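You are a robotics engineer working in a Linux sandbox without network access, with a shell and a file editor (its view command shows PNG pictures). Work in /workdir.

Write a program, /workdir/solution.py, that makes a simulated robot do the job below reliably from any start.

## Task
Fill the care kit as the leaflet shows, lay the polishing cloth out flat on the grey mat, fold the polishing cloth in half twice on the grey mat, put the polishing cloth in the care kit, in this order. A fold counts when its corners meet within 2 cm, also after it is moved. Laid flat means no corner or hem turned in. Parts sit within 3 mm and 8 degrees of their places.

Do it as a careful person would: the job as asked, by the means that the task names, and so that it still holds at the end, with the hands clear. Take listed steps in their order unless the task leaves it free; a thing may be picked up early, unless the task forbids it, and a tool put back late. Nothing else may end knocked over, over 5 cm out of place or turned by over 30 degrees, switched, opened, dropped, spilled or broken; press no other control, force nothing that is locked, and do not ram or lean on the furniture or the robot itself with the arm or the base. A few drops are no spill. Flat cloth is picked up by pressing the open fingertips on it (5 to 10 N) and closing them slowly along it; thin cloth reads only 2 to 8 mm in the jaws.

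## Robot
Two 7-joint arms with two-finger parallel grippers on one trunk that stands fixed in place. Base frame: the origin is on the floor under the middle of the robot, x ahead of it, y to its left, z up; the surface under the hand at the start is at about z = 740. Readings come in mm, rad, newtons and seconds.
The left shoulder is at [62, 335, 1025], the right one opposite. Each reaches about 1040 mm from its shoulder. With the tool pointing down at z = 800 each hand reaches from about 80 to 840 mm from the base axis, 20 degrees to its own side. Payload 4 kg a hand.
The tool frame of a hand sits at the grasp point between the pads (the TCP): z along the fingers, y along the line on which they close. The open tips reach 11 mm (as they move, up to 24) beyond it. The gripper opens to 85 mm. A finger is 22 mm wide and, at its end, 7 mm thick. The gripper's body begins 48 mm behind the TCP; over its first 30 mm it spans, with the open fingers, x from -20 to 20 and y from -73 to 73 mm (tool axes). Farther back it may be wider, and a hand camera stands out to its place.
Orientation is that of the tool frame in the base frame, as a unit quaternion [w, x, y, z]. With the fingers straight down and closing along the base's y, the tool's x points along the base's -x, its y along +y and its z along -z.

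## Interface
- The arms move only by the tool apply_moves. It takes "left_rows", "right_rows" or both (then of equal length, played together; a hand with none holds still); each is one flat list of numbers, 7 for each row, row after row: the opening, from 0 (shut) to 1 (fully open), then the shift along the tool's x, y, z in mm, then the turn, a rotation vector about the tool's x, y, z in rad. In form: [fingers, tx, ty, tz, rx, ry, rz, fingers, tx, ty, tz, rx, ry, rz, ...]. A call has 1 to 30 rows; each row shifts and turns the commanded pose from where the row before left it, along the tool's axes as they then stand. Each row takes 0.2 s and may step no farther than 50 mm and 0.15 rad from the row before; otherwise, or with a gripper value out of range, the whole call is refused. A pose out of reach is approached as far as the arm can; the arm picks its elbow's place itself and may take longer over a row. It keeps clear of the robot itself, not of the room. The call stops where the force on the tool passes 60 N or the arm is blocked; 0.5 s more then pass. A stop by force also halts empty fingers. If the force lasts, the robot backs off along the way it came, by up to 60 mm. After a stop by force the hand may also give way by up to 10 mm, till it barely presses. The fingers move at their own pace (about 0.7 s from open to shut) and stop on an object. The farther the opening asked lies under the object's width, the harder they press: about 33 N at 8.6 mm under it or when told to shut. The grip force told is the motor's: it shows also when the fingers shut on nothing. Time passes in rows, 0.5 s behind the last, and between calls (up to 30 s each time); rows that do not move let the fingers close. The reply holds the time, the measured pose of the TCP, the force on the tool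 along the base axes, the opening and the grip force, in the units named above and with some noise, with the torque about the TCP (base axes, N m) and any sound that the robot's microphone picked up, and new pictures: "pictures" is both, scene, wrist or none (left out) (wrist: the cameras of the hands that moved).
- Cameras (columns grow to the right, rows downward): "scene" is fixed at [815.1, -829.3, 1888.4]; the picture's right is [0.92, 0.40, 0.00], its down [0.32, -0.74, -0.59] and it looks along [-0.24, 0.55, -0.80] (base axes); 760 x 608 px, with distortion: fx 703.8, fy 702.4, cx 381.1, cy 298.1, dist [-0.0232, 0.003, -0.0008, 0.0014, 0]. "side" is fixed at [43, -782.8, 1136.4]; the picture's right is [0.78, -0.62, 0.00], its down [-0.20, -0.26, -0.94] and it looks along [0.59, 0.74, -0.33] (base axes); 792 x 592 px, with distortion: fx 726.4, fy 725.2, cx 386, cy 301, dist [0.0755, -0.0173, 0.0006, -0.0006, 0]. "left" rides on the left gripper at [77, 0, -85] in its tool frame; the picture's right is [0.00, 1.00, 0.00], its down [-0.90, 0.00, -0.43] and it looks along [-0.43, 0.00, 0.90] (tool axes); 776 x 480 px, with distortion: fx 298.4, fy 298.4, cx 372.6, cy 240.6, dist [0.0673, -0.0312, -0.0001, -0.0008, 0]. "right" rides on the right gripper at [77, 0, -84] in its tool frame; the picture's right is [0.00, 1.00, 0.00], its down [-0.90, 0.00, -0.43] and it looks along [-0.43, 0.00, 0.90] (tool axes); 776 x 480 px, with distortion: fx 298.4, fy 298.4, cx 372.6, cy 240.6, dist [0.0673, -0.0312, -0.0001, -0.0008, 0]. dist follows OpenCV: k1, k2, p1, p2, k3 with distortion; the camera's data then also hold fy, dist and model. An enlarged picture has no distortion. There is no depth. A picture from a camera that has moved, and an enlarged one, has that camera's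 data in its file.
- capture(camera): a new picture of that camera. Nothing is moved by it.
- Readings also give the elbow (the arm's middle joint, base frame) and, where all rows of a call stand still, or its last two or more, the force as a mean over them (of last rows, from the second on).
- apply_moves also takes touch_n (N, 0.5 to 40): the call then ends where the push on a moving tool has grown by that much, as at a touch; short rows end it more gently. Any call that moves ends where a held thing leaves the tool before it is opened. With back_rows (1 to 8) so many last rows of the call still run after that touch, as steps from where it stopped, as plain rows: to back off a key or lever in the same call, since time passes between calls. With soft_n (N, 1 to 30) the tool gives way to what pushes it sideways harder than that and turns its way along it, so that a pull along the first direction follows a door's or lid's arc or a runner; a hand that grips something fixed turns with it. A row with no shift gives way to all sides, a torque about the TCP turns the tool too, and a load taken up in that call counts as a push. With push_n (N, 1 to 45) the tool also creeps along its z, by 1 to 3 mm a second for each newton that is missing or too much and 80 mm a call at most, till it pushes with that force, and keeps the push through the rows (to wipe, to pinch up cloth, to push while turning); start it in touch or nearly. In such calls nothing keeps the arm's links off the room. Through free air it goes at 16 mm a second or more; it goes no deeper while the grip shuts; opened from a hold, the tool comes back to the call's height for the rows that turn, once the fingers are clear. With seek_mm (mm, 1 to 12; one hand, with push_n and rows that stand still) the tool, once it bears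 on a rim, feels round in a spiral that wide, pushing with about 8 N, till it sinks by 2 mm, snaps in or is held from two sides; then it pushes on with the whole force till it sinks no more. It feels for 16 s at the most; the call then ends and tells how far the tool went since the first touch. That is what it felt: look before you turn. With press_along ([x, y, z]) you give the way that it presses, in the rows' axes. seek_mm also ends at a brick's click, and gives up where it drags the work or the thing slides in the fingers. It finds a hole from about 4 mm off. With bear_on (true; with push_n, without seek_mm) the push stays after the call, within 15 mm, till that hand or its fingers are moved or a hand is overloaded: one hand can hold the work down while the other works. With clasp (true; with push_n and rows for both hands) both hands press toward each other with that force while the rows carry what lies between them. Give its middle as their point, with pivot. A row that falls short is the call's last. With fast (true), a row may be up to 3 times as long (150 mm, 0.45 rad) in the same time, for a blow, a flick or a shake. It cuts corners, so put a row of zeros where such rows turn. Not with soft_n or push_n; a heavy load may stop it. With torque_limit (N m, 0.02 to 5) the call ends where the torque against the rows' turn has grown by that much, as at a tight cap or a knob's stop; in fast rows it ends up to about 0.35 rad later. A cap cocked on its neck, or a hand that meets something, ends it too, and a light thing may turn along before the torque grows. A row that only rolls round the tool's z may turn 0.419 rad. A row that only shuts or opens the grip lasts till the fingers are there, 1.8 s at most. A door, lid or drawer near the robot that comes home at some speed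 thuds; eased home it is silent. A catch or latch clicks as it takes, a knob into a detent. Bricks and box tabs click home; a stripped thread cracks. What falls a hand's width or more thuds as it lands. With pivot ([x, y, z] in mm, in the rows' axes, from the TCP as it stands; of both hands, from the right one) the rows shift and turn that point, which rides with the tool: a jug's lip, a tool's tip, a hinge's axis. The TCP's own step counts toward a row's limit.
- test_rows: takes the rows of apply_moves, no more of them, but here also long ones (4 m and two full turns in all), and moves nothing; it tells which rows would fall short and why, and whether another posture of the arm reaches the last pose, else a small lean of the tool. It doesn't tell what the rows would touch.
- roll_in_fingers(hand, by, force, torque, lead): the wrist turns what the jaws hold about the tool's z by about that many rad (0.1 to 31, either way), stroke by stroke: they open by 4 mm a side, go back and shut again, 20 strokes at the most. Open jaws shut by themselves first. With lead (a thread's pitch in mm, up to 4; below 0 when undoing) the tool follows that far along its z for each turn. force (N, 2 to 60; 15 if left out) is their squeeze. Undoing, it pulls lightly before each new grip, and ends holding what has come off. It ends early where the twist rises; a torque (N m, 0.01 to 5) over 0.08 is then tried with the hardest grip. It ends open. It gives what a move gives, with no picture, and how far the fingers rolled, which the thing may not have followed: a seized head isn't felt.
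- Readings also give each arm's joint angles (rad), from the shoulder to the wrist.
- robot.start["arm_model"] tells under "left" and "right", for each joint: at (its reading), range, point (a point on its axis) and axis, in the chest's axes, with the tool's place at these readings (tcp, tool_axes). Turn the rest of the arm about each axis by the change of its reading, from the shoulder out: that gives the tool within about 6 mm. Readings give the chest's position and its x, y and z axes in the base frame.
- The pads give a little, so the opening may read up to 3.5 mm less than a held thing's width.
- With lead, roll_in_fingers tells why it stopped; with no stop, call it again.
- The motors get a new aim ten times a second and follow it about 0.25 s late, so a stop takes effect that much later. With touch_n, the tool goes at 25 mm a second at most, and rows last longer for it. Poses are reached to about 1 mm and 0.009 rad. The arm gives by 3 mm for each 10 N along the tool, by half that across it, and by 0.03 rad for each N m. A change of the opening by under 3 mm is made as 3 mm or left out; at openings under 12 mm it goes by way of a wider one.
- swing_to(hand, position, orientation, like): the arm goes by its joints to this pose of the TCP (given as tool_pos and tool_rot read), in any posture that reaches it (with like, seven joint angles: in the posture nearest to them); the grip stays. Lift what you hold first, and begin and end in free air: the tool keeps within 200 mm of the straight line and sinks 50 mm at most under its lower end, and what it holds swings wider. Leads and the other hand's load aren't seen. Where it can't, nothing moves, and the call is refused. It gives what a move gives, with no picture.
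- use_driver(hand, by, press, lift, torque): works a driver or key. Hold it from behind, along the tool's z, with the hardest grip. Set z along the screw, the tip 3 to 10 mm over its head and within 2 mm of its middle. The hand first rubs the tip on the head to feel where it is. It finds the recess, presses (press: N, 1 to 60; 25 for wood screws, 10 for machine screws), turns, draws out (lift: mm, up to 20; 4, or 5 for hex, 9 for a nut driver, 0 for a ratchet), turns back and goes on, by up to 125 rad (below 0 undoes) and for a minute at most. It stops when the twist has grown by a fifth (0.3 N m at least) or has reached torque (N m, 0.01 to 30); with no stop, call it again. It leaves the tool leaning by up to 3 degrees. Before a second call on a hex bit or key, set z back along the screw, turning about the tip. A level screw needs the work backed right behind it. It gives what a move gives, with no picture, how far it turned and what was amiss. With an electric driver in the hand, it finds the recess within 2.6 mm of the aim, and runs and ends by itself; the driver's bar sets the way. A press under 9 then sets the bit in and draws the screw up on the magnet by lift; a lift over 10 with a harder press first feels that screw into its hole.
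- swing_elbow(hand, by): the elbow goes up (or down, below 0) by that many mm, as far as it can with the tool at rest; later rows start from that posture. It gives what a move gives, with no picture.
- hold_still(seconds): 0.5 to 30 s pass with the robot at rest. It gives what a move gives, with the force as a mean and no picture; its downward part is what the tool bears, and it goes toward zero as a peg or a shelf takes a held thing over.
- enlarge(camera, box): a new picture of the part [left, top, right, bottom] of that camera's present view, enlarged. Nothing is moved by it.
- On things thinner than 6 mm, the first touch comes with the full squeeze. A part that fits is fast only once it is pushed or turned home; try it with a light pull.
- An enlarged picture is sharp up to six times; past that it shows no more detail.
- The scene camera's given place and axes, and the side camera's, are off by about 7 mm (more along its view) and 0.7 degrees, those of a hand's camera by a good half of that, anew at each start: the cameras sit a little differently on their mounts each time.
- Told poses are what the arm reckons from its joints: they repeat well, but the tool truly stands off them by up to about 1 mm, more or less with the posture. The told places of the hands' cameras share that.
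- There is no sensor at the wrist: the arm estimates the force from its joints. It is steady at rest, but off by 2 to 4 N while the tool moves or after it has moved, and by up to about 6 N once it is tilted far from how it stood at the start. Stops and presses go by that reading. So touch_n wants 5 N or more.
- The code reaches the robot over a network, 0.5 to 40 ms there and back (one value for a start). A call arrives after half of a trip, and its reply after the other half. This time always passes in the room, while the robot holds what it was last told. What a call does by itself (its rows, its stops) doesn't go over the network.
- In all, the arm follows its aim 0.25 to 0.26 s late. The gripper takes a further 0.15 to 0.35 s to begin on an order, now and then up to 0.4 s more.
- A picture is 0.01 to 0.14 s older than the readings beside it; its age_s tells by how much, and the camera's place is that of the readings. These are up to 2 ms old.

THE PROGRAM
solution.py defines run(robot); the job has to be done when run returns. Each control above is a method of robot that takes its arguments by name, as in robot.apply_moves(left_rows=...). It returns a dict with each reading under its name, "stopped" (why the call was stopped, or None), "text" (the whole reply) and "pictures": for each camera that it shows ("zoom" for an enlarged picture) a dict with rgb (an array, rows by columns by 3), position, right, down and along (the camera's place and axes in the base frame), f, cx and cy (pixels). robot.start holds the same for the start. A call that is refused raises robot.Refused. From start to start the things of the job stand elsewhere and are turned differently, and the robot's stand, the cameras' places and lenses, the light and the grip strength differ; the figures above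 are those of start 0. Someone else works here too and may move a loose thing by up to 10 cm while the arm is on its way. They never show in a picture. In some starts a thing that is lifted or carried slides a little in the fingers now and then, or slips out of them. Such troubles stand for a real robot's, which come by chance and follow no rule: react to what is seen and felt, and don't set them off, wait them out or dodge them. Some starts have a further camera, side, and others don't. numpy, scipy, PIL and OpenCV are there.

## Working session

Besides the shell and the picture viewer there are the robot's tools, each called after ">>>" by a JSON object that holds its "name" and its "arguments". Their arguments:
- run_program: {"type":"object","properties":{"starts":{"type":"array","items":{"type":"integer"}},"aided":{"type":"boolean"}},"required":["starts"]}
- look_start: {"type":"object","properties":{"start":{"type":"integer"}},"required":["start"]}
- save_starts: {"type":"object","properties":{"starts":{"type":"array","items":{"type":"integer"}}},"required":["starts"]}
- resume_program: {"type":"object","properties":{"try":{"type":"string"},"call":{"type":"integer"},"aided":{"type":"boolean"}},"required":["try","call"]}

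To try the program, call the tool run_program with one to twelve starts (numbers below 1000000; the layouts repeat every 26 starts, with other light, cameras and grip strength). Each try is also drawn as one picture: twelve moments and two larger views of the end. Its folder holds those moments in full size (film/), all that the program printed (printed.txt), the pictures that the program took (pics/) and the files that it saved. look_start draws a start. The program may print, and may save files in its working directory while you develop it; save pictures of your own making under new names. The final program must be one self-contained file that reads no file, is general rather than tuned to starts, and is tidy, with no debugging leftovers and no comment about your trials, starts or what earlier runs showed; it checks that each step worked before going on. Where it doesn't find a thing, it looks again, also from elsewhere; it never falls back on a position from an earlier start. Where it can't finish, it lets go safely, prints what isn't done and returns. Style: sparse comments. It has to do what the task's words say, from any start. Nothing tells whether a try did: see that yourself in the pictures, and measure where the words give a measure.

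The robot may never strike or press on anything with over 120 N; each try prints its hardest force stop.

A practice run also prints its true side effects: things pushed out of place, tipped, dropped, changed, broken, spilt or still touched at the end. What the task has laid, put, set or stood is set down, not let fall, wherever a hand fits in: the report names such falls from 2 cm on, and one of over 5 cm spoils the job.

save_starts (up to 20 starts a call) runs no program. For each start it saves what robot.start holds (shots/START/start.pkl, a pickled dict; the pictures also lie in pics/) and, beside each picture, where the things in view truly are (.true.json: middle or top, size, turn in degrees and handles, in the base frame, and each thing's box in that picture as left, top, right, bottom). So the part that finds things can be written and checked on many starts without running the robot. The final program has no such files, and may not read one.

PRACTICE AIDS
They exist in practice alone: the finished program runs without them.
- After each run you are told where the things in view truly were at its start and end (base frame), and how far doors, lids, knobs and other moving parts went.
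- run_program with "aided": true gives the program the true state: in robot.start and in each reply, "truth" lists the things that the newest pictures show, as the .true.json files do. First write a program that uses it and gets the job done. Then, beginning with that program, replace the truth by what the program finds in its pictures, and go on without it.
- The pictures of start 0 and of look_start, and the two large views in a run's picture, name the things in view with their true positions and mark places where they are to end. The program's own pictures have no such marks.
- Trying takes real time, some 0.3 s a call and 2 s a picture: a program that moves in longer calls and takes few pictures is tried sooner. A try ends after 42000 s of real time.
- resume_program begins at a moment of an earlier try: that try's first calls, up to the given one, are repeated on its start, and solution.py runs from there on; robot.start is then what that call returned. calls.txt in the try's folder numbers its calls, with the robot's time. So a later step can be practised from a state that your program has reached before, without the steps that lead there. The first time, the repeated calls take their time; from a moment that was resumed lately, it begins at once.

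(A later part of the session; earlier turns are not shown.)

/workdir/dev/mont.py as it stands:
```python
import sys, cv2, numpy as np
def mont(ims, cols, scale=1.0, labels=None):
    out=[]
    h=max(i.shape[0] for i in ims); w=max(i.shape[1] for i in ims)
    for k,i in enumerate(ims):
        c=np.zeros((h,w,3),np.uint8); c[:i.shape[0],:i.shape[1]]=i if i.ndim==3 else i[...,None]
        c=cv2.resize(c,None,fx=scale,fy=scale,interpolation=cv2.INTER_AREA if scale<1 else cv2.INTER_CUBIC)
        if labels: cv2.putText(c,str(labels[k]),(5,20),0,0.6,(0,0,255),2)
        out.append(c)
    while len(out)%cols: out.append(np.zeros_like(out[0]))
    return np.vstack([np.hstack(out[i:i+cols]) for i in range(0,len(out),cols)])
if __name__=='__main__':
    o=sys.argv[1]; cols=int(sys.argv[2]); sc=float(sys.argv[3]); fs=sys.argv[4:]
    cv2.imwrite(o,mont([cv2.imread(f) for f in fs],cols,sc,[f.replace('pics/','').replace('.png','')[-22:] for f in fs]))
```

View /workdir/view/a.png

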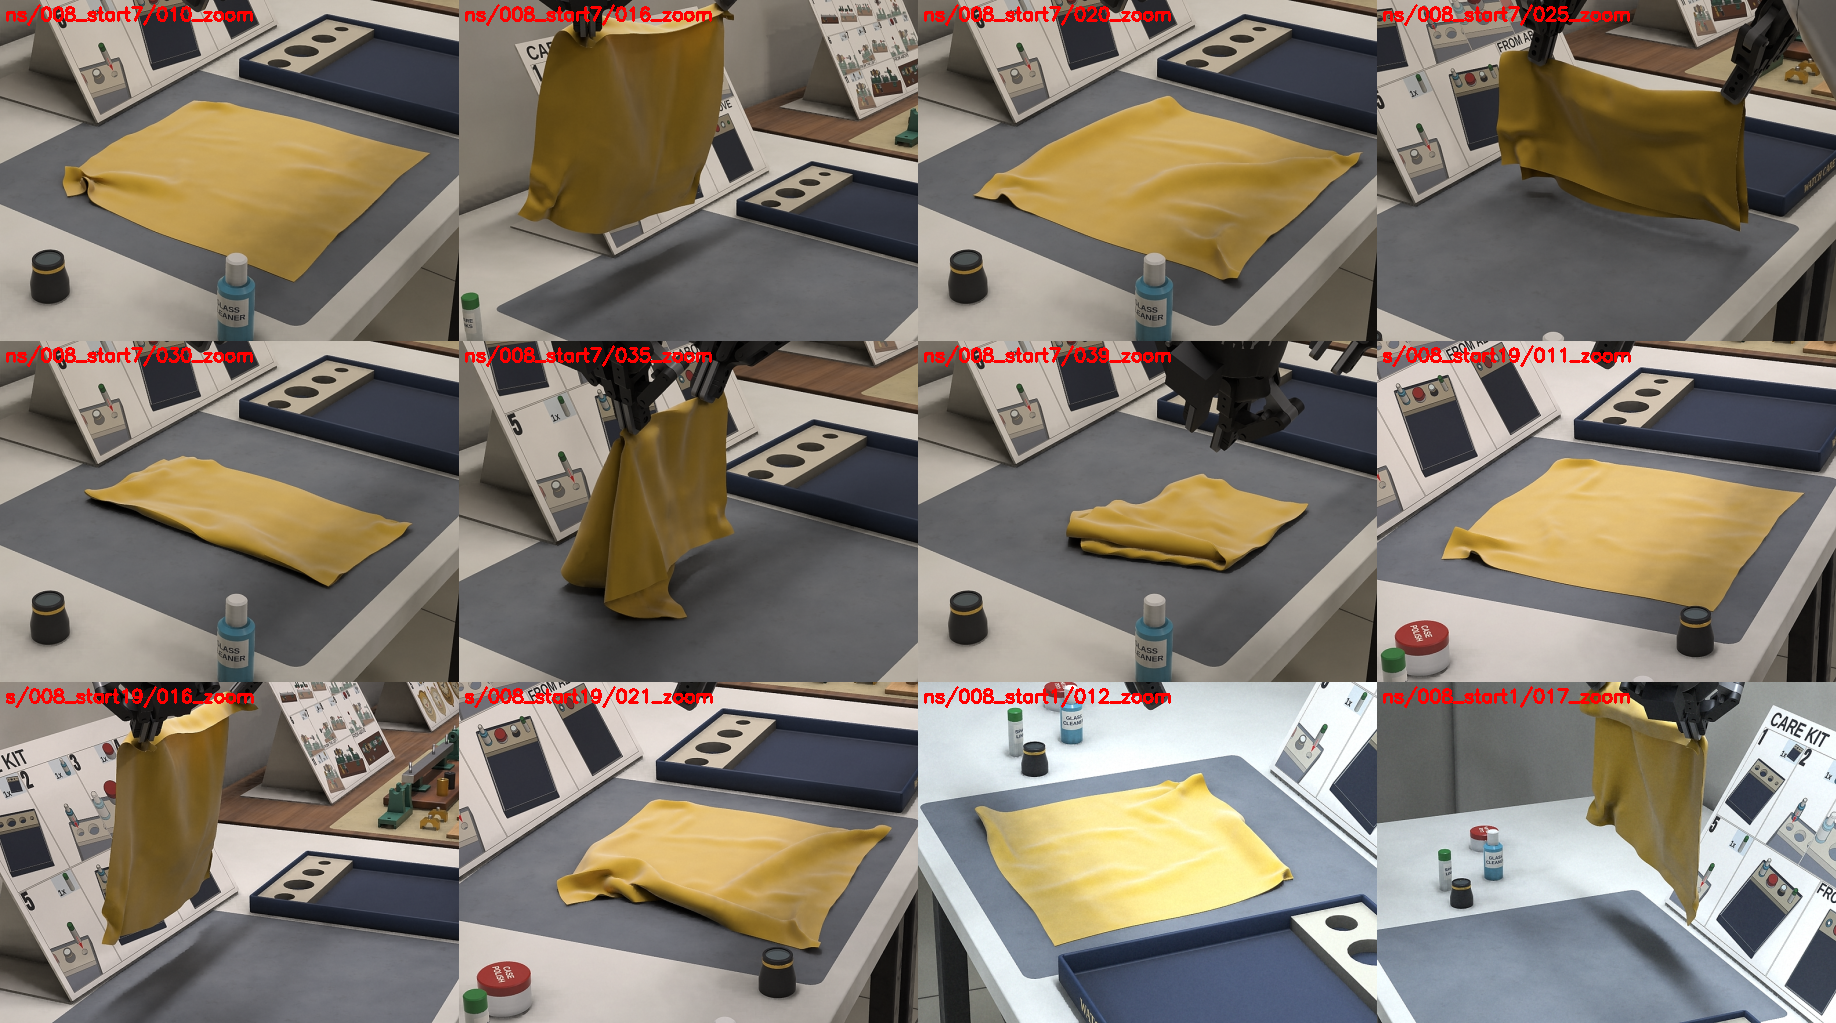

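```bash
cd /workdir; ls; ls dev runs | head -100; cat dev/core0.py; cat dev/x3.py
```

```text
dev
pics
runs
shots
solution.py
start0
view
dev:
core0.py
crop.py
last.sh
mont.py
truth.py
x1.py
x2.py
x3.py

runs:
003_start0
004_start0
005_start0
006_start0
006_start1
006_start19
007_start0
007_start104
007_start130
007_start156
007_start182
007_start208
007_start234
007_start26
007_start260
007_start286
007_start52
007_start78
008_start0
008_start1
008_start12
008_start19
008_start6
008_start7
import math, time, re
import numpy as np
import cv2
from scipy.spatial.transform import Rotation as Rot

HANDS = ("left", "right")
UP = np.array([0.0, 0.0, 1.0])
def V(*a): return np.array(a, float)
def aim(az=0.0, lean=0.0, roll=0.0):
    return Rot.from_euler("ZYZ", [az, -lean, roll], degrees=True).as_matrix() @ np.diag([1.0, -1.0, -1.0])

class Rig:
    def __init__(self, robot):
        self.robot = robot; self.r = robot.start
        self.cmd = {h: self.pose(h) for h in HANDS}
        self.grip = {h: (0.0 if self.r[h + "_finger_force"] > 8 else min(1.0, self.r[h + "_grip_width"] / 85)) for h in HANDS}
        self.t0 = time.time(); self.truth = {}; self.note(self.r); self.n = 0
    def note(self, r):
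        for t in r.get("truth") or []:
            self.truth[t["name"] + ("_top" if "top" in t else "")] = t
    def pose(self, h):
        q = self.r[h + "_tool_rot"]
        return np.array(self.r[h + "_tool_pos"]), Rot.from_quat([*q[1:], q[0]]).as_matrix()
    def play(self, paths, **opts):
        n = max(len(p) for p in paths.values())
        for i0 in range(0, n, 30):
            args = {}
            for h, path in paths.items():
                path = (list(path) + [path[-1]] * n)[:n][i0:i0 + 30]
                p, R = self.cmd[h]; rows = []
                for p1, R1, g in path:
                    rows += [g, *(R.T @ (p1 - p)), *Rot.from_matrix(R.T @ R1).as_rotvec()]
                    p, R = p1, R1
                self.cmd[h] = p, R; self.grip[h] = g
                args[h + "_rows"] = [float(v) for v in rows]
            self.r = self.robot.apply_moves(**args, **opts); self.note(self.r); self.n += 1
            for h in paths:
                p, R = self.pose(h)
                if self.r["stopped"] or "push_n" in opts or np.linalg.norm(p - self.cmd[h][0]) > 8:
                    if not opts: print("  resync", h, (p - self.cmd[h][0]).round(1), self.r["stopped"])
                    self.cmd[h] = p, self.cmd[h][1] if Rot.from_matrix(R.T @ self.cmd[h][1]).magnitude() < 0.03 else R
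            if "out of reach" in self.r["text"]:
                self.show("REACH"); print(self.r["text"]); raise SystemExit
            if self.r["stopped"] and "left the tool" in self.r["stopped"]:
                k = int(re.search(r"row (\d+)", self.r["stopped"])[1]) + i0
                print("   (left the tool, row", k, ")")
                return self.play({h: (list(p) + [p[-1]] * n)[:n][k - 1:] for h, p in paths.items()}, **opts)
            if self.r["stopped"]: break
        return self.r
    def route(self, legs, step=45.0, turn=0.14):
        """legs: list of dicts hand -> (p, R, g) (None keeps)"""
        hands = [h for h in HANDS if any(h in l for l in legs)]
        cur = {h: (*self.cmd[h], self.grip[h]) for h in hands}
        out = {h: [] for h in hands}
        for leg in legs:
            n = leg.get("n", 1); st = leg.get("step", step); goal = {}
            for h in hands:
                t = (tuple(leg.get(h, ())) + (None,) * 3)[:3]
                goal[h] = tuple(c if v is None else v for v, c in zip(t, cur[h]))
                n = max(n, math.ceil(np.linalg.norm(goal[h][0] - cur[h][0]) / st), math.ceil(Rot.from_matrix(cur[h][1].T @ goal[h][1]).magnitude() / turn))
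            for h in hands:
                (p0, R0, g0), (p1, R1, g1) = cur[h], goal[h]
                rv = Rot.from_matrix(R0.T @ R1).as_rotvec()
                out[h] += [(p0 + (p1 - p0) * s, R0 @ Rot.from_rotvec(rv * s).as_matrix(), g0 + (g1 - g0) * s) for s in np.arange(1, n + 1) / n]
            cur = goal
        return out
    def go(self, *legs, step=45.0, **opts):
        return self.play(self.route(legs, step), **opts)
    def show(self, tag="", hands=HANDS):
        r = self.r
        print(f"[{self.n}] t={r['t']} rt={time.time()-self.t0:.0f} {tag}", *[f"| {h[0]} p={r[h+'_tool_pos']} F={r[h+'_contact_force']} w={r[h+'_grip_width']} gf={r[h+'_finger_force']}" for h in hands],
              *[l[:90] for l in r["text"].split("\n") if not l.startswith(("left_", "right_", "chest", "t:")) and "joints allow" not in l])
    def snap(self, cam, centre=None, half=150):
        self.n += 1
        if centre is None:
            r = self.robot.capture(camera=cam)
        else:
            c = self.cams[cam]; d = centre - c["position"]; z = d @ c["along"]
            u, v = c["cx"] + c["f"] * d @ c["right"] / z, c["cy"] + c["f"] * d @ c["down"] / z
            k = half * c["f"] / z; H, W = c["rgb"].shape[:2]
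            r = self.robot.enlarge(camera=cam, box=[int(max(0, u - k)), int(max(0, v - k * .78)), int(min(W, u + k)), int(min(H, v + k * .78))])
        self.note(r)
        return list(r["pictures"].values())[0]
    def cloth(self, tag=""):
        c = self.truth["polishing cloth"]
        print("   cloth", tag, c["own_corners"], "open", c["lies_open"], "top", c["top_z"])
        return np.array(c["own_corners"])
    def face(self):
        mid = {}
        for h in HANDS:
            j = self.r[h + "_joint angles"][6]
            mid[h] = (None, aim(90 if j * (1 if h == "right" else -1) > 0 else -90))
        self.go(mid, {h: (None, aim()) for h in HANDS})

SH = {"left": V(62, 335, 1025), "right": V(62, -335, 1025)}
def unit(v): return v / np.linalg.norm(v)
def ext(w): return 24.0 + math.sqrt(57.15 ** 2 - (w / 2 - 6) ** 2) - 56.83
def at(p, R, w=0.0):
    return V(*p) - R[:, 2] * ext(w) + UP * (11 * abs(R[2, 0]) + (w / 2 + 5) * abs(R[2, 1])) + V(*R[:2, 0], 0) * 6 * np.clip(R[2, 0] * 4, -1, 1)
def need(h, p, az, lim=712):
    for l in range(0, 70, 2):
        R = aim(az, l)
        if np.linalg.norm(at(p, R) - 309.5 * R[:, 2] - SH[h]) < lim: return l
    return 70
def radial(h, p): return math.degrees(math.atan2(p[1] - SH[h][1], p[0] - SH[h][0]))
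def pinch(g, P, R, w, press=2.0, n=6, pre=()):
    H = list(P)
    g.go(*pre, {h: (at(P[h] + UP * 8, R[h], w), R[h], w / 85) for h in H}, {**{h: (at(P[h] - UP * press * .6, R[h], w),) for h in H}, "n": 2}); g.show("down", H)
    z = {h: g.pose(h)[0][2] - (at(P[h], R[h], w)[2]) for h in H}; print("   contact", z)
    g.cmd.update({h: (at(P[h] - UP * press * .6, R[h], w), R[h]) for h in H}) if False else None
    ws = np.linspace(w, 0, n + 1)
    g.play({h: [(at(P[h] + UP * (z[h] - press + 0.06 * i), R[h], x), R[h], x / 85) for i, x in enumerate([*ws[1:], 0])] for h in H}); g.show("pinch", H)
import os
def startno(): return int(re.search(r"start(\d+)", os.getcwd())[1])
def deg(v): return math.degrees(math.atan2(v[1], v[0]))
def wrap(a, m=360): return (a + m / 2) % m - m / 2
def zoomtip(g, h, k=90):
    g.n += 1
    r = g.robot.enlarge(camera=h, box=[375 - k * 3 // 2, 285 - k, 375 + k * 3 // 2, 285 + k]); g.note(r)
import builtins
def print(*a): 
    with open("log.txt", "a") as f: builtins.print(*a, file=f)
def pinch2(g, P, R, w, press=2.6, n=4, draw=None, pre=(), pics=None):
    H = list(P); draw = draw or {h: V(0, 0, 0) for h in H}
    g.go(*pre, {h: (at(P[h] + UP * 14, R[h], w), R[h], w / 85) for h in H}, **({"pictures": pics} if pics else {}))
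    path = {}
    for h in H:
        path[h] = [(at(P[h] + UP * z, R[h], w), R[h], w / 85) for z in (5, 0, -press, -press)]
        for i, x in enumerate([*np.linspace(w, 0, n + 1)[1:], 0, 0]):
            path[h].append((at(P[h] - UP * press + draw[h] * (1 - x / w), R[h], x) + R[h][:, 0] * (0.6 if i % 2 == 0 else 0) * V(1, 1, 0), R[h], x / 85))
    g.play(path); g.show("pinch", H)
def tip(g, h):
    p, R = g.cmd[h]; return p - at(V(0, 0, 0), R)
def release(g, w=30, **kw):
    B = {h: g.cmd[h][0] for h in HANDS}
    g.go({**{h: (B[h] + UP * 2, None, w / 85) for h in HANDS}, "n": 3}, {**{h: (B[h] + UP * 3,) for h in HANDS}, "n": 1}, {**{h: (B[h] + UP * 40,) for h in HANDS}, "step": 14}, *kw.pop("then", ()), **kw)
def view(g, M, tag):
    g.snap("side", M, 230); return g.cloth(tag)
def tilt(R, axis, a): return Rot.from_rotvec(np.array(axis, float) * math.radians(a)).as_matrix() @ R
S = {"left": 1, "right": -1}

def held(g):
    if min(g.r[h+'_grip_width'] for h in HANDS)<0.2: print('MISSED'); raise SystemExit
def over(M): return {h:(M+V(-60,S[h]*120,240),aim(0,25)) for h in HANDS}
def pass1(g,M,dist):
    C=g.cloth(); P={};R={}
    for h,i,b in (('left',3,deg(C[2]-C[3])-4),('right',2,deg(C[0]-C[2])-19)):
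        d=V(math.cos(math.radians(b)),math.sin(math.radians(b)),0)
        P[h]=C[i]+d*dist; P[h][2]=741
        az=-12*S[h]; R[h]=aim(az,max(10,need(h,P[h],az)))
    pinch2(g,P,R,30,pre=[{h:(at(P[h]+UP*120,R[h]),R[h],30/85) for h in HANDS}],pics='wrist'); held(g)
    R={h:aim(-25*S[h],25) for h in HANDS}; half=150-dist*.75
    def both(x,z,half=half): return {h:(at(M+V(x,S[h]*half,z),R[h]),R[h]) for h in HANDS}
    g.go({h:(g.cmd[h][0]+V(-10,0,40),) for h in HANDS},both(-60,220,110),both(-150,320),step=45); g.show('up')
    g.go(both(-150,280),both(-60,150),both(20,60),both(75,14),{**both(90,6),'step':10},step=35); g.show('laid')
    release(g,then=[over(M)],pictures='wrist'); return view(g,M,'pass1')
def pass2(g,M,C,dist=27,w=26):
    P={};R={};D={}
    for h,i,a,b in (('left',0,1,3),('right',1,0,2)):
        d=unit(C[a]-C[i]); d=V(*(Rot.from_euler('z',45*S[h],degrees=True).apply(d))[:2],0)
        P[h]=C[i]+d*dist; P[h][2]=741; R[h]=aim(deg(d),15); D[h]=unit(C[a]-C[i])*V(1,1,0)*w*.3
    pinch2(g,P,R,w,draw=D,pre=[{h:(at(P[h]+UP*80,R[h]),R[h],w/85) for h in HANDS}],pics='wrist'); held(g)
    half=np.linalg.norm(tip(g,'left')-tip(g,'right'))/2; print('half',half)
    def both(x,z,l): return {h:(at(M+V(x,S[h]*half,z),aim(-45*S[h],l)),aim(-45*S[h],l)) for h in HANDS}
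    g.go({h:(g.cmd[h][0]+V(10,0,40),) for h in HANDS},both(-50,200,25),both(100,310,45),step=45); g.show('up')
    g.snap('side',M+V(60,0,150),260); g.cloth('hang')
    g.go(both(100,275,45),both(10,150,35),both(-70,60,25),both(-140,14,15),{**both(-160,5,15),'step':10},step=35,pictures='wrist'); g.show('laid')
    release(g,then=[over(M)],pictures='wrist'); return view(g,M,'pass2')
def fold1(g,M,C,w=26):
    far,near=(C[2]+C[3])/2,(C[0]+C[1])/2; d=unit((far-near)*V(1,1,0)); az=deg(d)
    P={'left':far-d*16,'right':near+d*16}
    for h in HANDS: P[h][2]=741
    l=max(5,need('left',P['left']+V(0,-90,150),az)); R={'left':aim(az,l),'right':aim(az,l+10)}; print('lean',l)
    pinch2(g,P,R,w,pre=[{'right':(at(P['right']+V(0,-100,120),R['right']),R['right']),'left':(at(P['left']+V(0,100,150),R['left']),R['left'])},{h:(at(P[h]+UP*80,R[h]),R[h],w/85) for h in HANDS}],pics='wrist'); held(g)
    half=np.linalg.norm(P['left']-P['right'])/2-1
    def both(y,z,t): 
        Q={'left':tilt(aim(0,l),(1,0,0),-t),'right':tilt(aim(0,l+10),(1,0,0),-t)}
        return {h:(at(M+V(-35+S[h]*half,y,z),Q[h]),Q[h]) for h in HANDS}
    g.go({h:(g.cmd[h][0]+V(0,0,140),) for h in HANDS},both(-100,160,0),step=35); g.show('up')
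    g.snap('side',M+V(-35,-60,80),230); g.cloth('hang')
    g.go(both(-90,135,0),both(-30,80,10),both(30,30,20),both(65,10,25),{**both(75,5,25),'step':10},step=25,pictures='wrist'); g.show('laid')
    release(g,20,then=[{'left':(g.cmd['left'][0]+V(0,80,140),),'right':(g.cmd['right'][0]+V(0,-100,140),)},over(M)],pictures='wrist'); return view(g,M,'fold1')
def sides(az,t=0): return {h:tilt(aim(az-90*S[h],25),(math.sin(math.radians(az)),-math.cos(math.radians(az)),0),t) for h in HANDS}
def fold2(g,M,C,w=26):
    far,near=(C[2]+C[3])/2,(C[0]+C[1])/2; d=unit((far-near)*V(1,1,0)); az=deg(d); n=V(-d[1],d[0],0)
    mid=(far+near)/2; P={'right':mid+n*16,'left':mid+n*(146-16)}
    for h in HANDS: P[h][2]=742
    R=sides(az)
    pinch2(g,P,R,w,pre=[{h:(at(P[h]+UP*80,R[h]),R[h],w/85) for h in HANDS}],pics='wrist'); held(g)
    half=np.linalg.norm(P['left']-P['right'])/2-1
    def both(x,z,t): return {h:(at(M+V(x,S[h]*half,z),Q),Q) for h,Q in sides(0,t).items()}
    g.go({h:(g.cmd[h][0]+V(0,0,140),) for h in HANDS},both(45,160,10),step=35); g.show('up')
    g.snap('side',M+V(20,0,80),200); g.cloth('hang')
    g.go(both(35,135,10),both(-25,80,15),both(-85,30,20),both(-120,10,25),{**both(-130,6,25),'step':10},step=25,pictures='wrist'); g.show('laid')
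    release(g,20,then=[{h:(g.cmd[h][0]+V(0,S[h]*60,140),) for h in HANDS}],pictures='wrist'); return view(g,M,'fold2')
def run(robot):
    g=Rig(robot); g.cams=robot.start['pictures']; M=V(*g.truth['grey mat_top']['top'])
    g.face()
    C=pass1(g,M,32 if startno()%2 else 45)
    C=pass2(g,M,C)
    C=fold1(g,M,C)
    C=fold2(g,M,C)
```

View /workdir/start0/pics/000_scene.png

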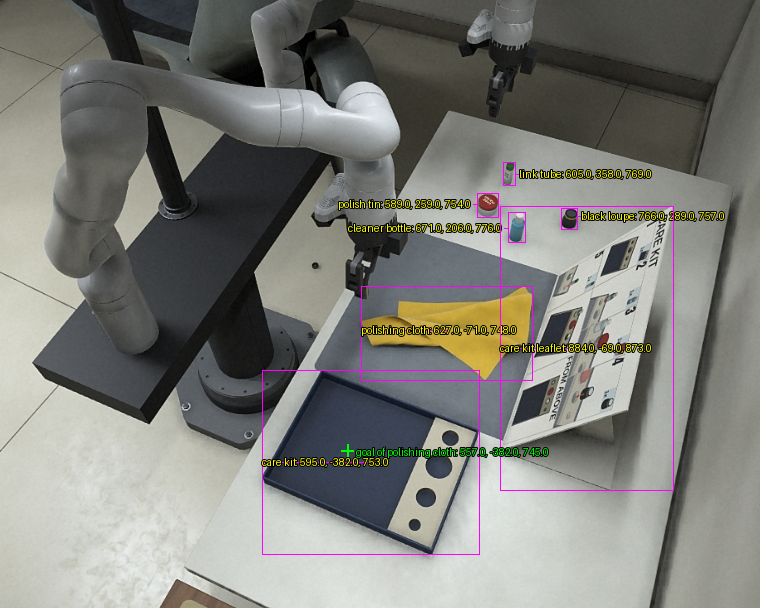

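```bash
cd /workdir; cat runs/008_start19/calls.txt | cut -c1-120; ls runs/008_start19/pics; cat runs/008_start19/log.txt | cut -c1-260; nproc; free -g
```

```text
1 5.4 s apply_moves
2 8.1 s apply_moves
3 12.0 s apply_moves
4 14.7 s apply_moves
5 18.4 s apply_moves
6 23.6 s apply_moves
7 23.7 s enlarge
8 26.2 s apply_moves
9 28.7 s apply_moves
10 31.4 s apply_moves
11 31.4 s enlarge
12 35.2 s apply_moves
13 40.7 s apply_moves
14 40.8 s enlarge
15 43.9 s apply_moves
16 48.2 s apply_moves
17 50.6 s apply_moves
000_left.json
000_left.png
000_right.json
000_right.png
000_scene.json
000_scene.png
000_side.json
000_side.png
003_left.json
003_left.png
003_right.json
003_right.png
009_left.json
009_left.png
009_right.json
009_right.png
011_zoom.json
011_zoom.png
012_left.json
012_left.png
012_right.json
012_right.png
016_zoom.json
016_zoom.png
017_left.json
017_left.png
017_right.json
017_right.png
019_left.json
019_left.png
019_right.json
019_right.png
021_zoom.json
021_zoom.png
022_left.json
022_left.png
022_right.json
022_right.png
   cloth  [[565.0, 168.0, 741.0], [521.0, 91.0, 744.0], [788.0, 74.0, 741.0], [782.0, 315.0, 742.0]] open 0.44 top 770.0
[3] t=12.0 rt=86 pinch | l p=[781.0, 282.1, 766.9] F=[0.8, -0.3, 3.7] w=1.6 gf=33.0 | r p=[760.5, 95.5, 767.2] F=[0.2, 0.4, 3.5] w=1.6 gf=33.1
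[4] t=14.7 rt=128 up | l p=[508.9, 214.1, 1087.6] F=[0.2, -4.1, -0.4] w=1.6 gf=33.5 | r p=[508.7, -34.1, 1087.6] F=[1.7, 6.6, 0.0] w=1.6 gf=32.9
[5] t=18.4 rt=185 laid | l p=[749.7, 212.8, 774.4] F=[-2.3, -4.2, -1.3] w=1.6 gf=32.7 | r p=[749.7, -33.2, 774.0] F=[1.2, 4.5, 0.6] w=1.6 gf=33.1
   cloth pass1 [[503.0, 239.0, 741.0], [492.0, -54.0, 741.0], [782.0, -50.0, 741.0], [785.0, 231.0, 741.0]] open 0.96 top 758.0
[9] t=28.7 rt=253 pinch | l p=[522.0, 211.9, 767.2] F=[-0.6, 3.3, 4.5] w=2.0 gf=18.9 | r p=[513.2, -28.3, 767.1] F=[0.4, -2.8, 7.1] w=1.6 gf=32.6
half 119.71132287563638
[10] t=31.4 rt=283 up | l p=[755.4, 218.5, 1074.7] F=[-0.2, 1.3, -3.4] w=2.0 gf=18.8 | r p=[756.4, -38.3, 1074.3] F=[-1.0, -1.0, 0.8] w=1.6 gf=32.8
   cloth hang [[744.0, 229.0, 1047.0], [745.0, -43.0, 1044.0], [824.0, -48.0, 813.0], [821.0, 233.0, 824.0]] open 0.2 top 1070.0
[12] t=35.2 rt=326 laid | l p=[503.4, 210.4, 771.0] F=[-0.2, -1.3, 0.9] w=2.0 gf=18.8 | r p=[504.5, -29.6, 771.3] F=[0.5, -0.2, 0.0] w=1.6 gf=33.2
   cloth pass2 [[483.0, 236.0, 748.0], [486.0, -50.0, 750.0], [772.0, -56.0, 741.0], [740.0, 227.0, 742.0]] open 0.85 top 769.0
lean 16
[16] t=48.2 rt=407 pinch | l p=[740.0, 87.0, 767.2] F=[0.8, -1.1, 1.4] w=1.6 gf=32.7 | r p=[496.7, 94.1, 767.7] F=[0.0, 1.0, 5.4] w=1.6 gf=32.4
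  resync left [ -5.3  49.1 -11.2] None
  resync right [ -8.1  69.9 -14.8] None
[17] t=50.6 rt=439 REACH | l p=[742.7, 39.1, 914.9] F=[-0.1, -0.4, -0.3] w=1.6 gf=32.8 | r p=[498.0, 59.9, 911.6] F=[0.0, 1.0, 0.3] w=1.6 gf=33.1 right hand out of reach, approached as far as the arm can: row 6 (row 6: the arm would mee
t: 50.6
left_tool_pos: [742.7, 39.1, 914.9]
left_tool_rot: [0.0, 0.99, -0.009, 0.137]
left_contact_force: [-0.1, -0.4, -0.3]
left_torque: [0.0, 0.1, 0.1]
left_grip_width: 1.6
left_finger_force: 32.8
left_joint angles: [0.501, 0.995, 0.166, 0.71, -0.03, 1.19, -0.401]
left_elbow: [373.1, 164.9, 1253.0]
right_tool_pos: [498.0, 59.9, 911.6]
right_tool_rot: [0.0, 0.974, -0.009, 0.225]
right_contact_force: [0.0, 1.0, 0.3]
right_torque: [-0.14, -0.2, -0.06]
right_grip_width: 1.6
right_finger_force: 33.1
right_joint angles: [1.306, 0.66, 0.641, 1.602, -0.065, 0.668, -0.808]
right_elbow: [135.0, -79.9, 1354.9]
right hand out of reach, approached as far as the arm can: row 6 (row 6: the arm would meet the other arm; short by 19.0 mm and 0.0 rad)
left joints allow a turn about the tool's z of: [3.665, -0.349]
right joints allow a turn about the tool's z of: [1.396, -1.571]
chest position: [-0.1, -0.0, 1024.9]
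chest axes: [[1.0, 0.0, 0.0], [0.0, 1.0, 0.0], [0.0, 0.0, 1.0]]
2
               total        used        free      shared  buff/cache   available
Mem:               3           0           3           0           0           3
Swap:              0           0           0
```

```bash
cd /workdir; python3 dev/mont.py view/a.png 2 1.0 runs/008_start19/pics/009_left.png runs/008_start19/pics/009_right.png runs/008_start7/pics/009_left.png runs/008_start7/pics/009_right.png runs/008_start1/pics/009_left.png runs/008_start1/pics/009_right.png; python3 dev/mont.py view/b.png 2 1.0 runs/008_start19/pics/011_zoom.png runs/008_start7/pics/011_zoom.png; grep -h cloth runs/008_start{1,7}/log.txt
```

```text
   cloth  [[600.0, 24.0, 741.0], [531.0, -37.0, 748.0], [783.0, -134.0, 741.0], [853.0, 94.0, 741.0]] open 0.44 top 772.0
   cloth pass1 [[577.0, 128.0, 741.0], [557.0, -164.0, 741.0], [805.0, -126.0, 741.0], [832.0, 138.0, 743.0]] open 0.89 top 761.0
   cloth hang [[812.0, 135.0, 1015.0], [812.0, -146.0, 1038.0], [837.0, -100.0, 817.0], [823.0, 164.0, 866.0]] open 0.16 top 1076.0
   cloth pass2 [[574.0, 139.0, 741.0], [546.0, -151.0, 744.0], [798.0, -112.0, 741.0], [753.0, 163.0, 744.0]] open 0.83 top 768.0
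   cloth hang [[558.0, -114.0, 762.0], [533.0, -131.0, 768.0], [807.0, -101.0, 761.0], [785.0, -105.0, 761.0]] open 0.11 top 913.0
   cloth fold1 [[532.0, -73.0, 749.0], [528.0, -68.0, 749.0], [818.0, -72.0, 741.0], [802.0, -72.0, 741.0]] open 0.5 top 757.0
   cloth hang [[707.0, 9.0, 748.0], [754.0, -75.0, 771.0], [774.0, -62.0, 757.0], [770.0, -26.0, 742.0]] open 0.13 top 910.0
   cloth fold2 [[697.0, 9.0, 741.0], [715.0, -72.0, 742.0], [728.0, -73.0, 741.0], [744.0, -35.0, 741.0]] open 0.3 top 767.0
   cloth  [[426.0, -30.0, 741.0], [374.0, -103.0, 742.0], [635.0, -151.0, 741.0], [660.0, 88.0, 742.0]] open 0.44 top 772.0
   cloth pass1 [[402.0, 88.0, 741.0], [409.0, -207.0, 741.0], [699.0, -174.0, 741.0], [657.0, 92.0, 742.0]] open 0.93 top 761.0
   cloth hang [[642.0, 78.0, 1046.0], [657.0, -196.0, 1038.0], [697.0, -164.0, 793.0], [755.0, 97.0, 847.0]] open 0.18 top 1074.0
   cloth pass2 [[381.0, 83.0, 750.0], [390.0, -201.0, 749.0], [631.0, -185.0, 741.0], [667.0, 100.0, 743.0]] open 0.9 top 756.0
   cloth hang [[400.0, -170.0, 760.0], [398.0, -183.0, 765.0], [665.0, -150.0, 758.0], [686.0, -138.0, 776.0]] open 0.11 top 912.0
   cloth fold1 [[398.0, -127.0, 742.0], [391.0, -122.0, 747.0], [684.0, -131.0, 741.0], [696.0, -111.0, 741.0]] open 0.52 top 754.0
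   cloth hang [[548.0, -1.0, 742.0], [586.0, -136.0, 764.0], [604.0, -134.0, 766.0], [615.0, -44.0, 741.0]] open 0.13 top 909.0
   cloth fold2 [[547.0, -2.0, 741.0], [539.0, -119.0, 741.0], [567.0, -143.0, 741.0], [623.0, -3.0, 741.0]] open 0.34 top 766.0[ WARN:0@0.061] global loadsave.cpp:275 findDecoder imread_('runs/008_start1/pics/009_left.png'): can't open/read file: check file path/integrity
[ WARN:0@0.061] global loadsave.cpp:275 findDecoder imread_('runs/008_start1/pics/009_right.png'): can't open/read file: check file path/integrity
Traceback (most recent call last):
  File "/workdir/dev/mont.py", line 14, in <module>
    cv2.imwrite(o,mont([cv2.imread(f) for f in fs],cols,sc,[f.replace('pics/','').replace('.png','')[-22:] for f in fs]))
                  ~~~~^^^^^^^^^^^^^^^^^^^^^^^^^^^^^^^^^^^^^^^^^^^^^^^^^^^^^^^^^^^^^^^^^^^^^^^^^^^^^^^^^^^^^^^^^^^^^^^^^^
  File "/workdir/dev/mont.py", line 4, in mont
    h=max(i.shape[0] for i in ims); w=max(i.shape[1] for i in ims)
  File "/workdir/dev/mont.py", line 4, in <genexpr>
    h=max(i.shape[0] for i in ims); w=max(i.shape[1] for i in ims)
          ^^^^^^^
AttributeError: 'NoneType' object has no attribute 'shape'
[ WARN:0@0.020] global loadsave.cpp:275 findDecoder imread_('runs/008_start7/pics/011_zoom.png'): can't open/read file: check file path/integrity
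Traceback (most recent call last):
  File "/workdir/dev/mont.py", line 14, in <module>
    cv2.imwrite(o,mont([cv2.imread(f) for f in fs],cols,sc,[f.replace('pics/','').replace('.png','')[-22:] for f in fs]))
                  ~~~~^^^^^^^^^^^^^^^^^^^^^^^^^^^^^^^^^^^^^^^^^^^^^^^^^^^^^^^^^^^^^^^^^^^^^^^^^^^^^^^^^^^^^^^^^^^^^^^^^^
  File "/workdir/dev/mont.py", line 4, in mont
    h=max(i.shape[0] for i in ims); w=max(i.shape[1] for i in ims)
  File "/workdir/dev/mont.py", line 4, in <genexpr>
    h=max(i.shape[0] for i in ims); w=max(i.shape[1] for i in ims)
          ^^^^^^^
AttributeError: 'NoneType' object has no attribute 'shape'
```

View /workdir/view/a.png

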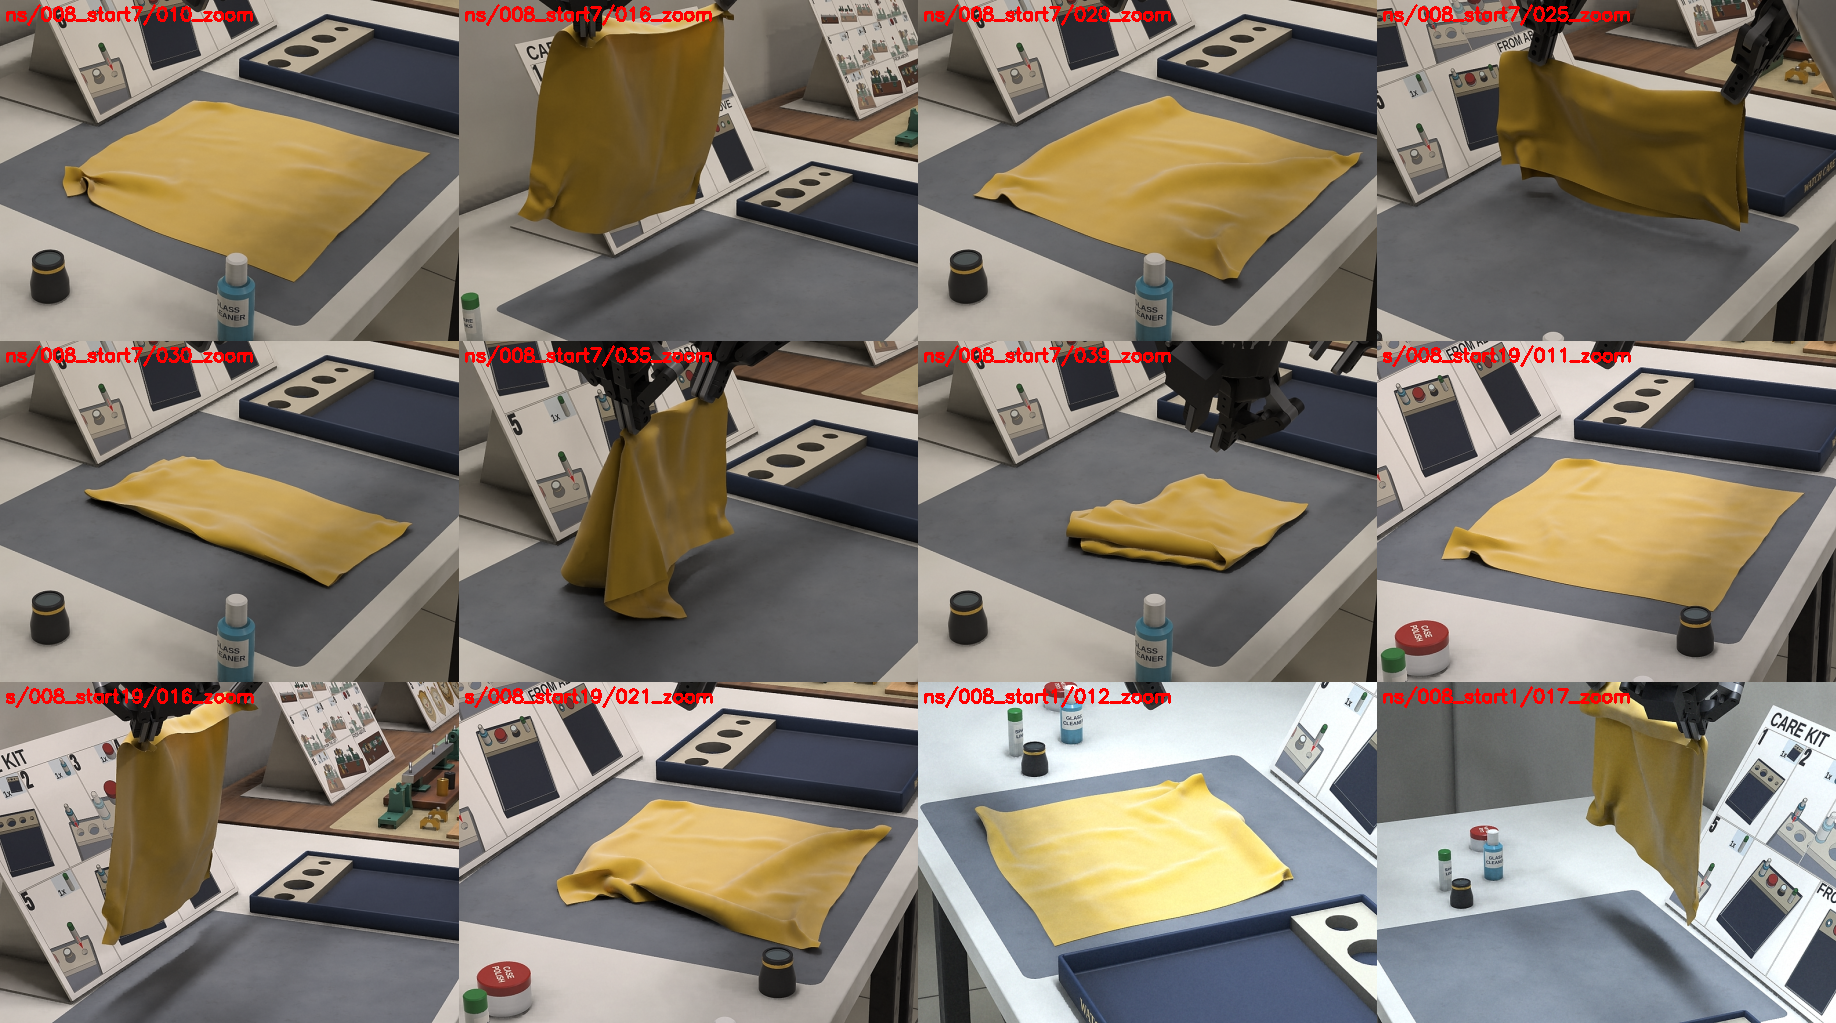

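```bash
cd /workdir; ls runs/008_start1/pics runs/008_start7/pics | grep png | tr '\n' ' '; python3 dev/mont.py view/a.png 2 1.0 runs/008_start19/pics/009_left.png runs/008_start19/pics/009_right.png runs/008_start7/pics/008_left.png runs/008_start7/pics/008_right.png runs/008_start1/pics/010_left.png runs/008_start1/pics/010_right.png
```

```text
000_left.png 000_right.png 000_scene.png 000_side.png 003_left.png 003_right.png 010_left.png 010_right.png 012_zoom.png 013_left.png 013_right.png 017_zoom.png 018_left.png 018_right.png 020_left.png 020_right.png 022_zoom.png 023_left.png 023_right.png 027_zoom.png 028_left.png 028_right.png 030_left.png 030_right.png 032_zoom.png 033_left.png 033_right.png 037_zoom.png 038_left.png 038_right.png 040_left.png 040_right.png 042_zoom.png 000_left.png 000_right.png 000_scene.png 000_side.png 003_left.png 003_right.png 009_left.png 009_right.png 010_zoom.png 011_left.png 011_right.png 016_zoom.png 017_left.png 017_right.png 018_left.png 018_right.png 020_zoom.png 021_left.png 021_right.png 025_zoom.png 026_left.png 026_right.png 028_left.png 028_right.png 030_zoom.png 031_left.png 031_right.png 035_zoom.png 036_left.png 036_right.png 038_left.png 038_right.png 039_zoom.png [ WARN:0@0.030] global loadsave.cpp:275 findDecoder imread_('runs/008_start7/pics/008_left.png'): can't open/read file: check file path/integrity
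[ WARN:0@0.030] global loadsave.cpp:275 findDecoder imread_('runs/008_start7/pics/008_right.png'): can't open/read file: check file path/integrity
Traceback (most recent call last):
  File "/workdir/dev/mont.py", line 14, in <module>
    cv2.imwrite(o,mont([cv2.imread(f) for f in fs],cols,sc,[f.replace('pics/','').replace('.png','')[-22:] for f in fs]))
                  ~~~~^^^^^^^^^^^^^^^^^^^^^^^^^^^^^^^^^^^^^^^^^^^^^^^^^^^^^^^^^^^^^^^^^^^^^^^^^^^^^^^^^^^^^^^^^^^^^^^^^^
  File "/workdir/dev/mont.py", line 4, in mont
    h=max(i.shape[0] for i in ims); w=max(i.shape[1] for i in ims)
  File "/workdir/dev/mont.py", line 4, in <genexpr>
    h=max(i.shape[0] for i in ims); w=max(i.shape[1] for i in ims)
          ^^^^^^^
AttributeError: 'NoneType' object has no attribute 'shape'
```

```bash
cd /workdir; python3 dev/mont.py view/a.png 2 1.0 runs/008_start19/pics/009_left.png runs/008_start19/pics/009_right.png runs/008_start7/pics/009_left.png runs/008_start7/pics/009_right.png runs/008_start1/pics/010_left.png runs/008_start1/pics/010_right.png; ls -la view/a.png
```

```text
-rw-r--r-- 1 agent agent 2747847 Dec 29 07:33 view/a.png
```

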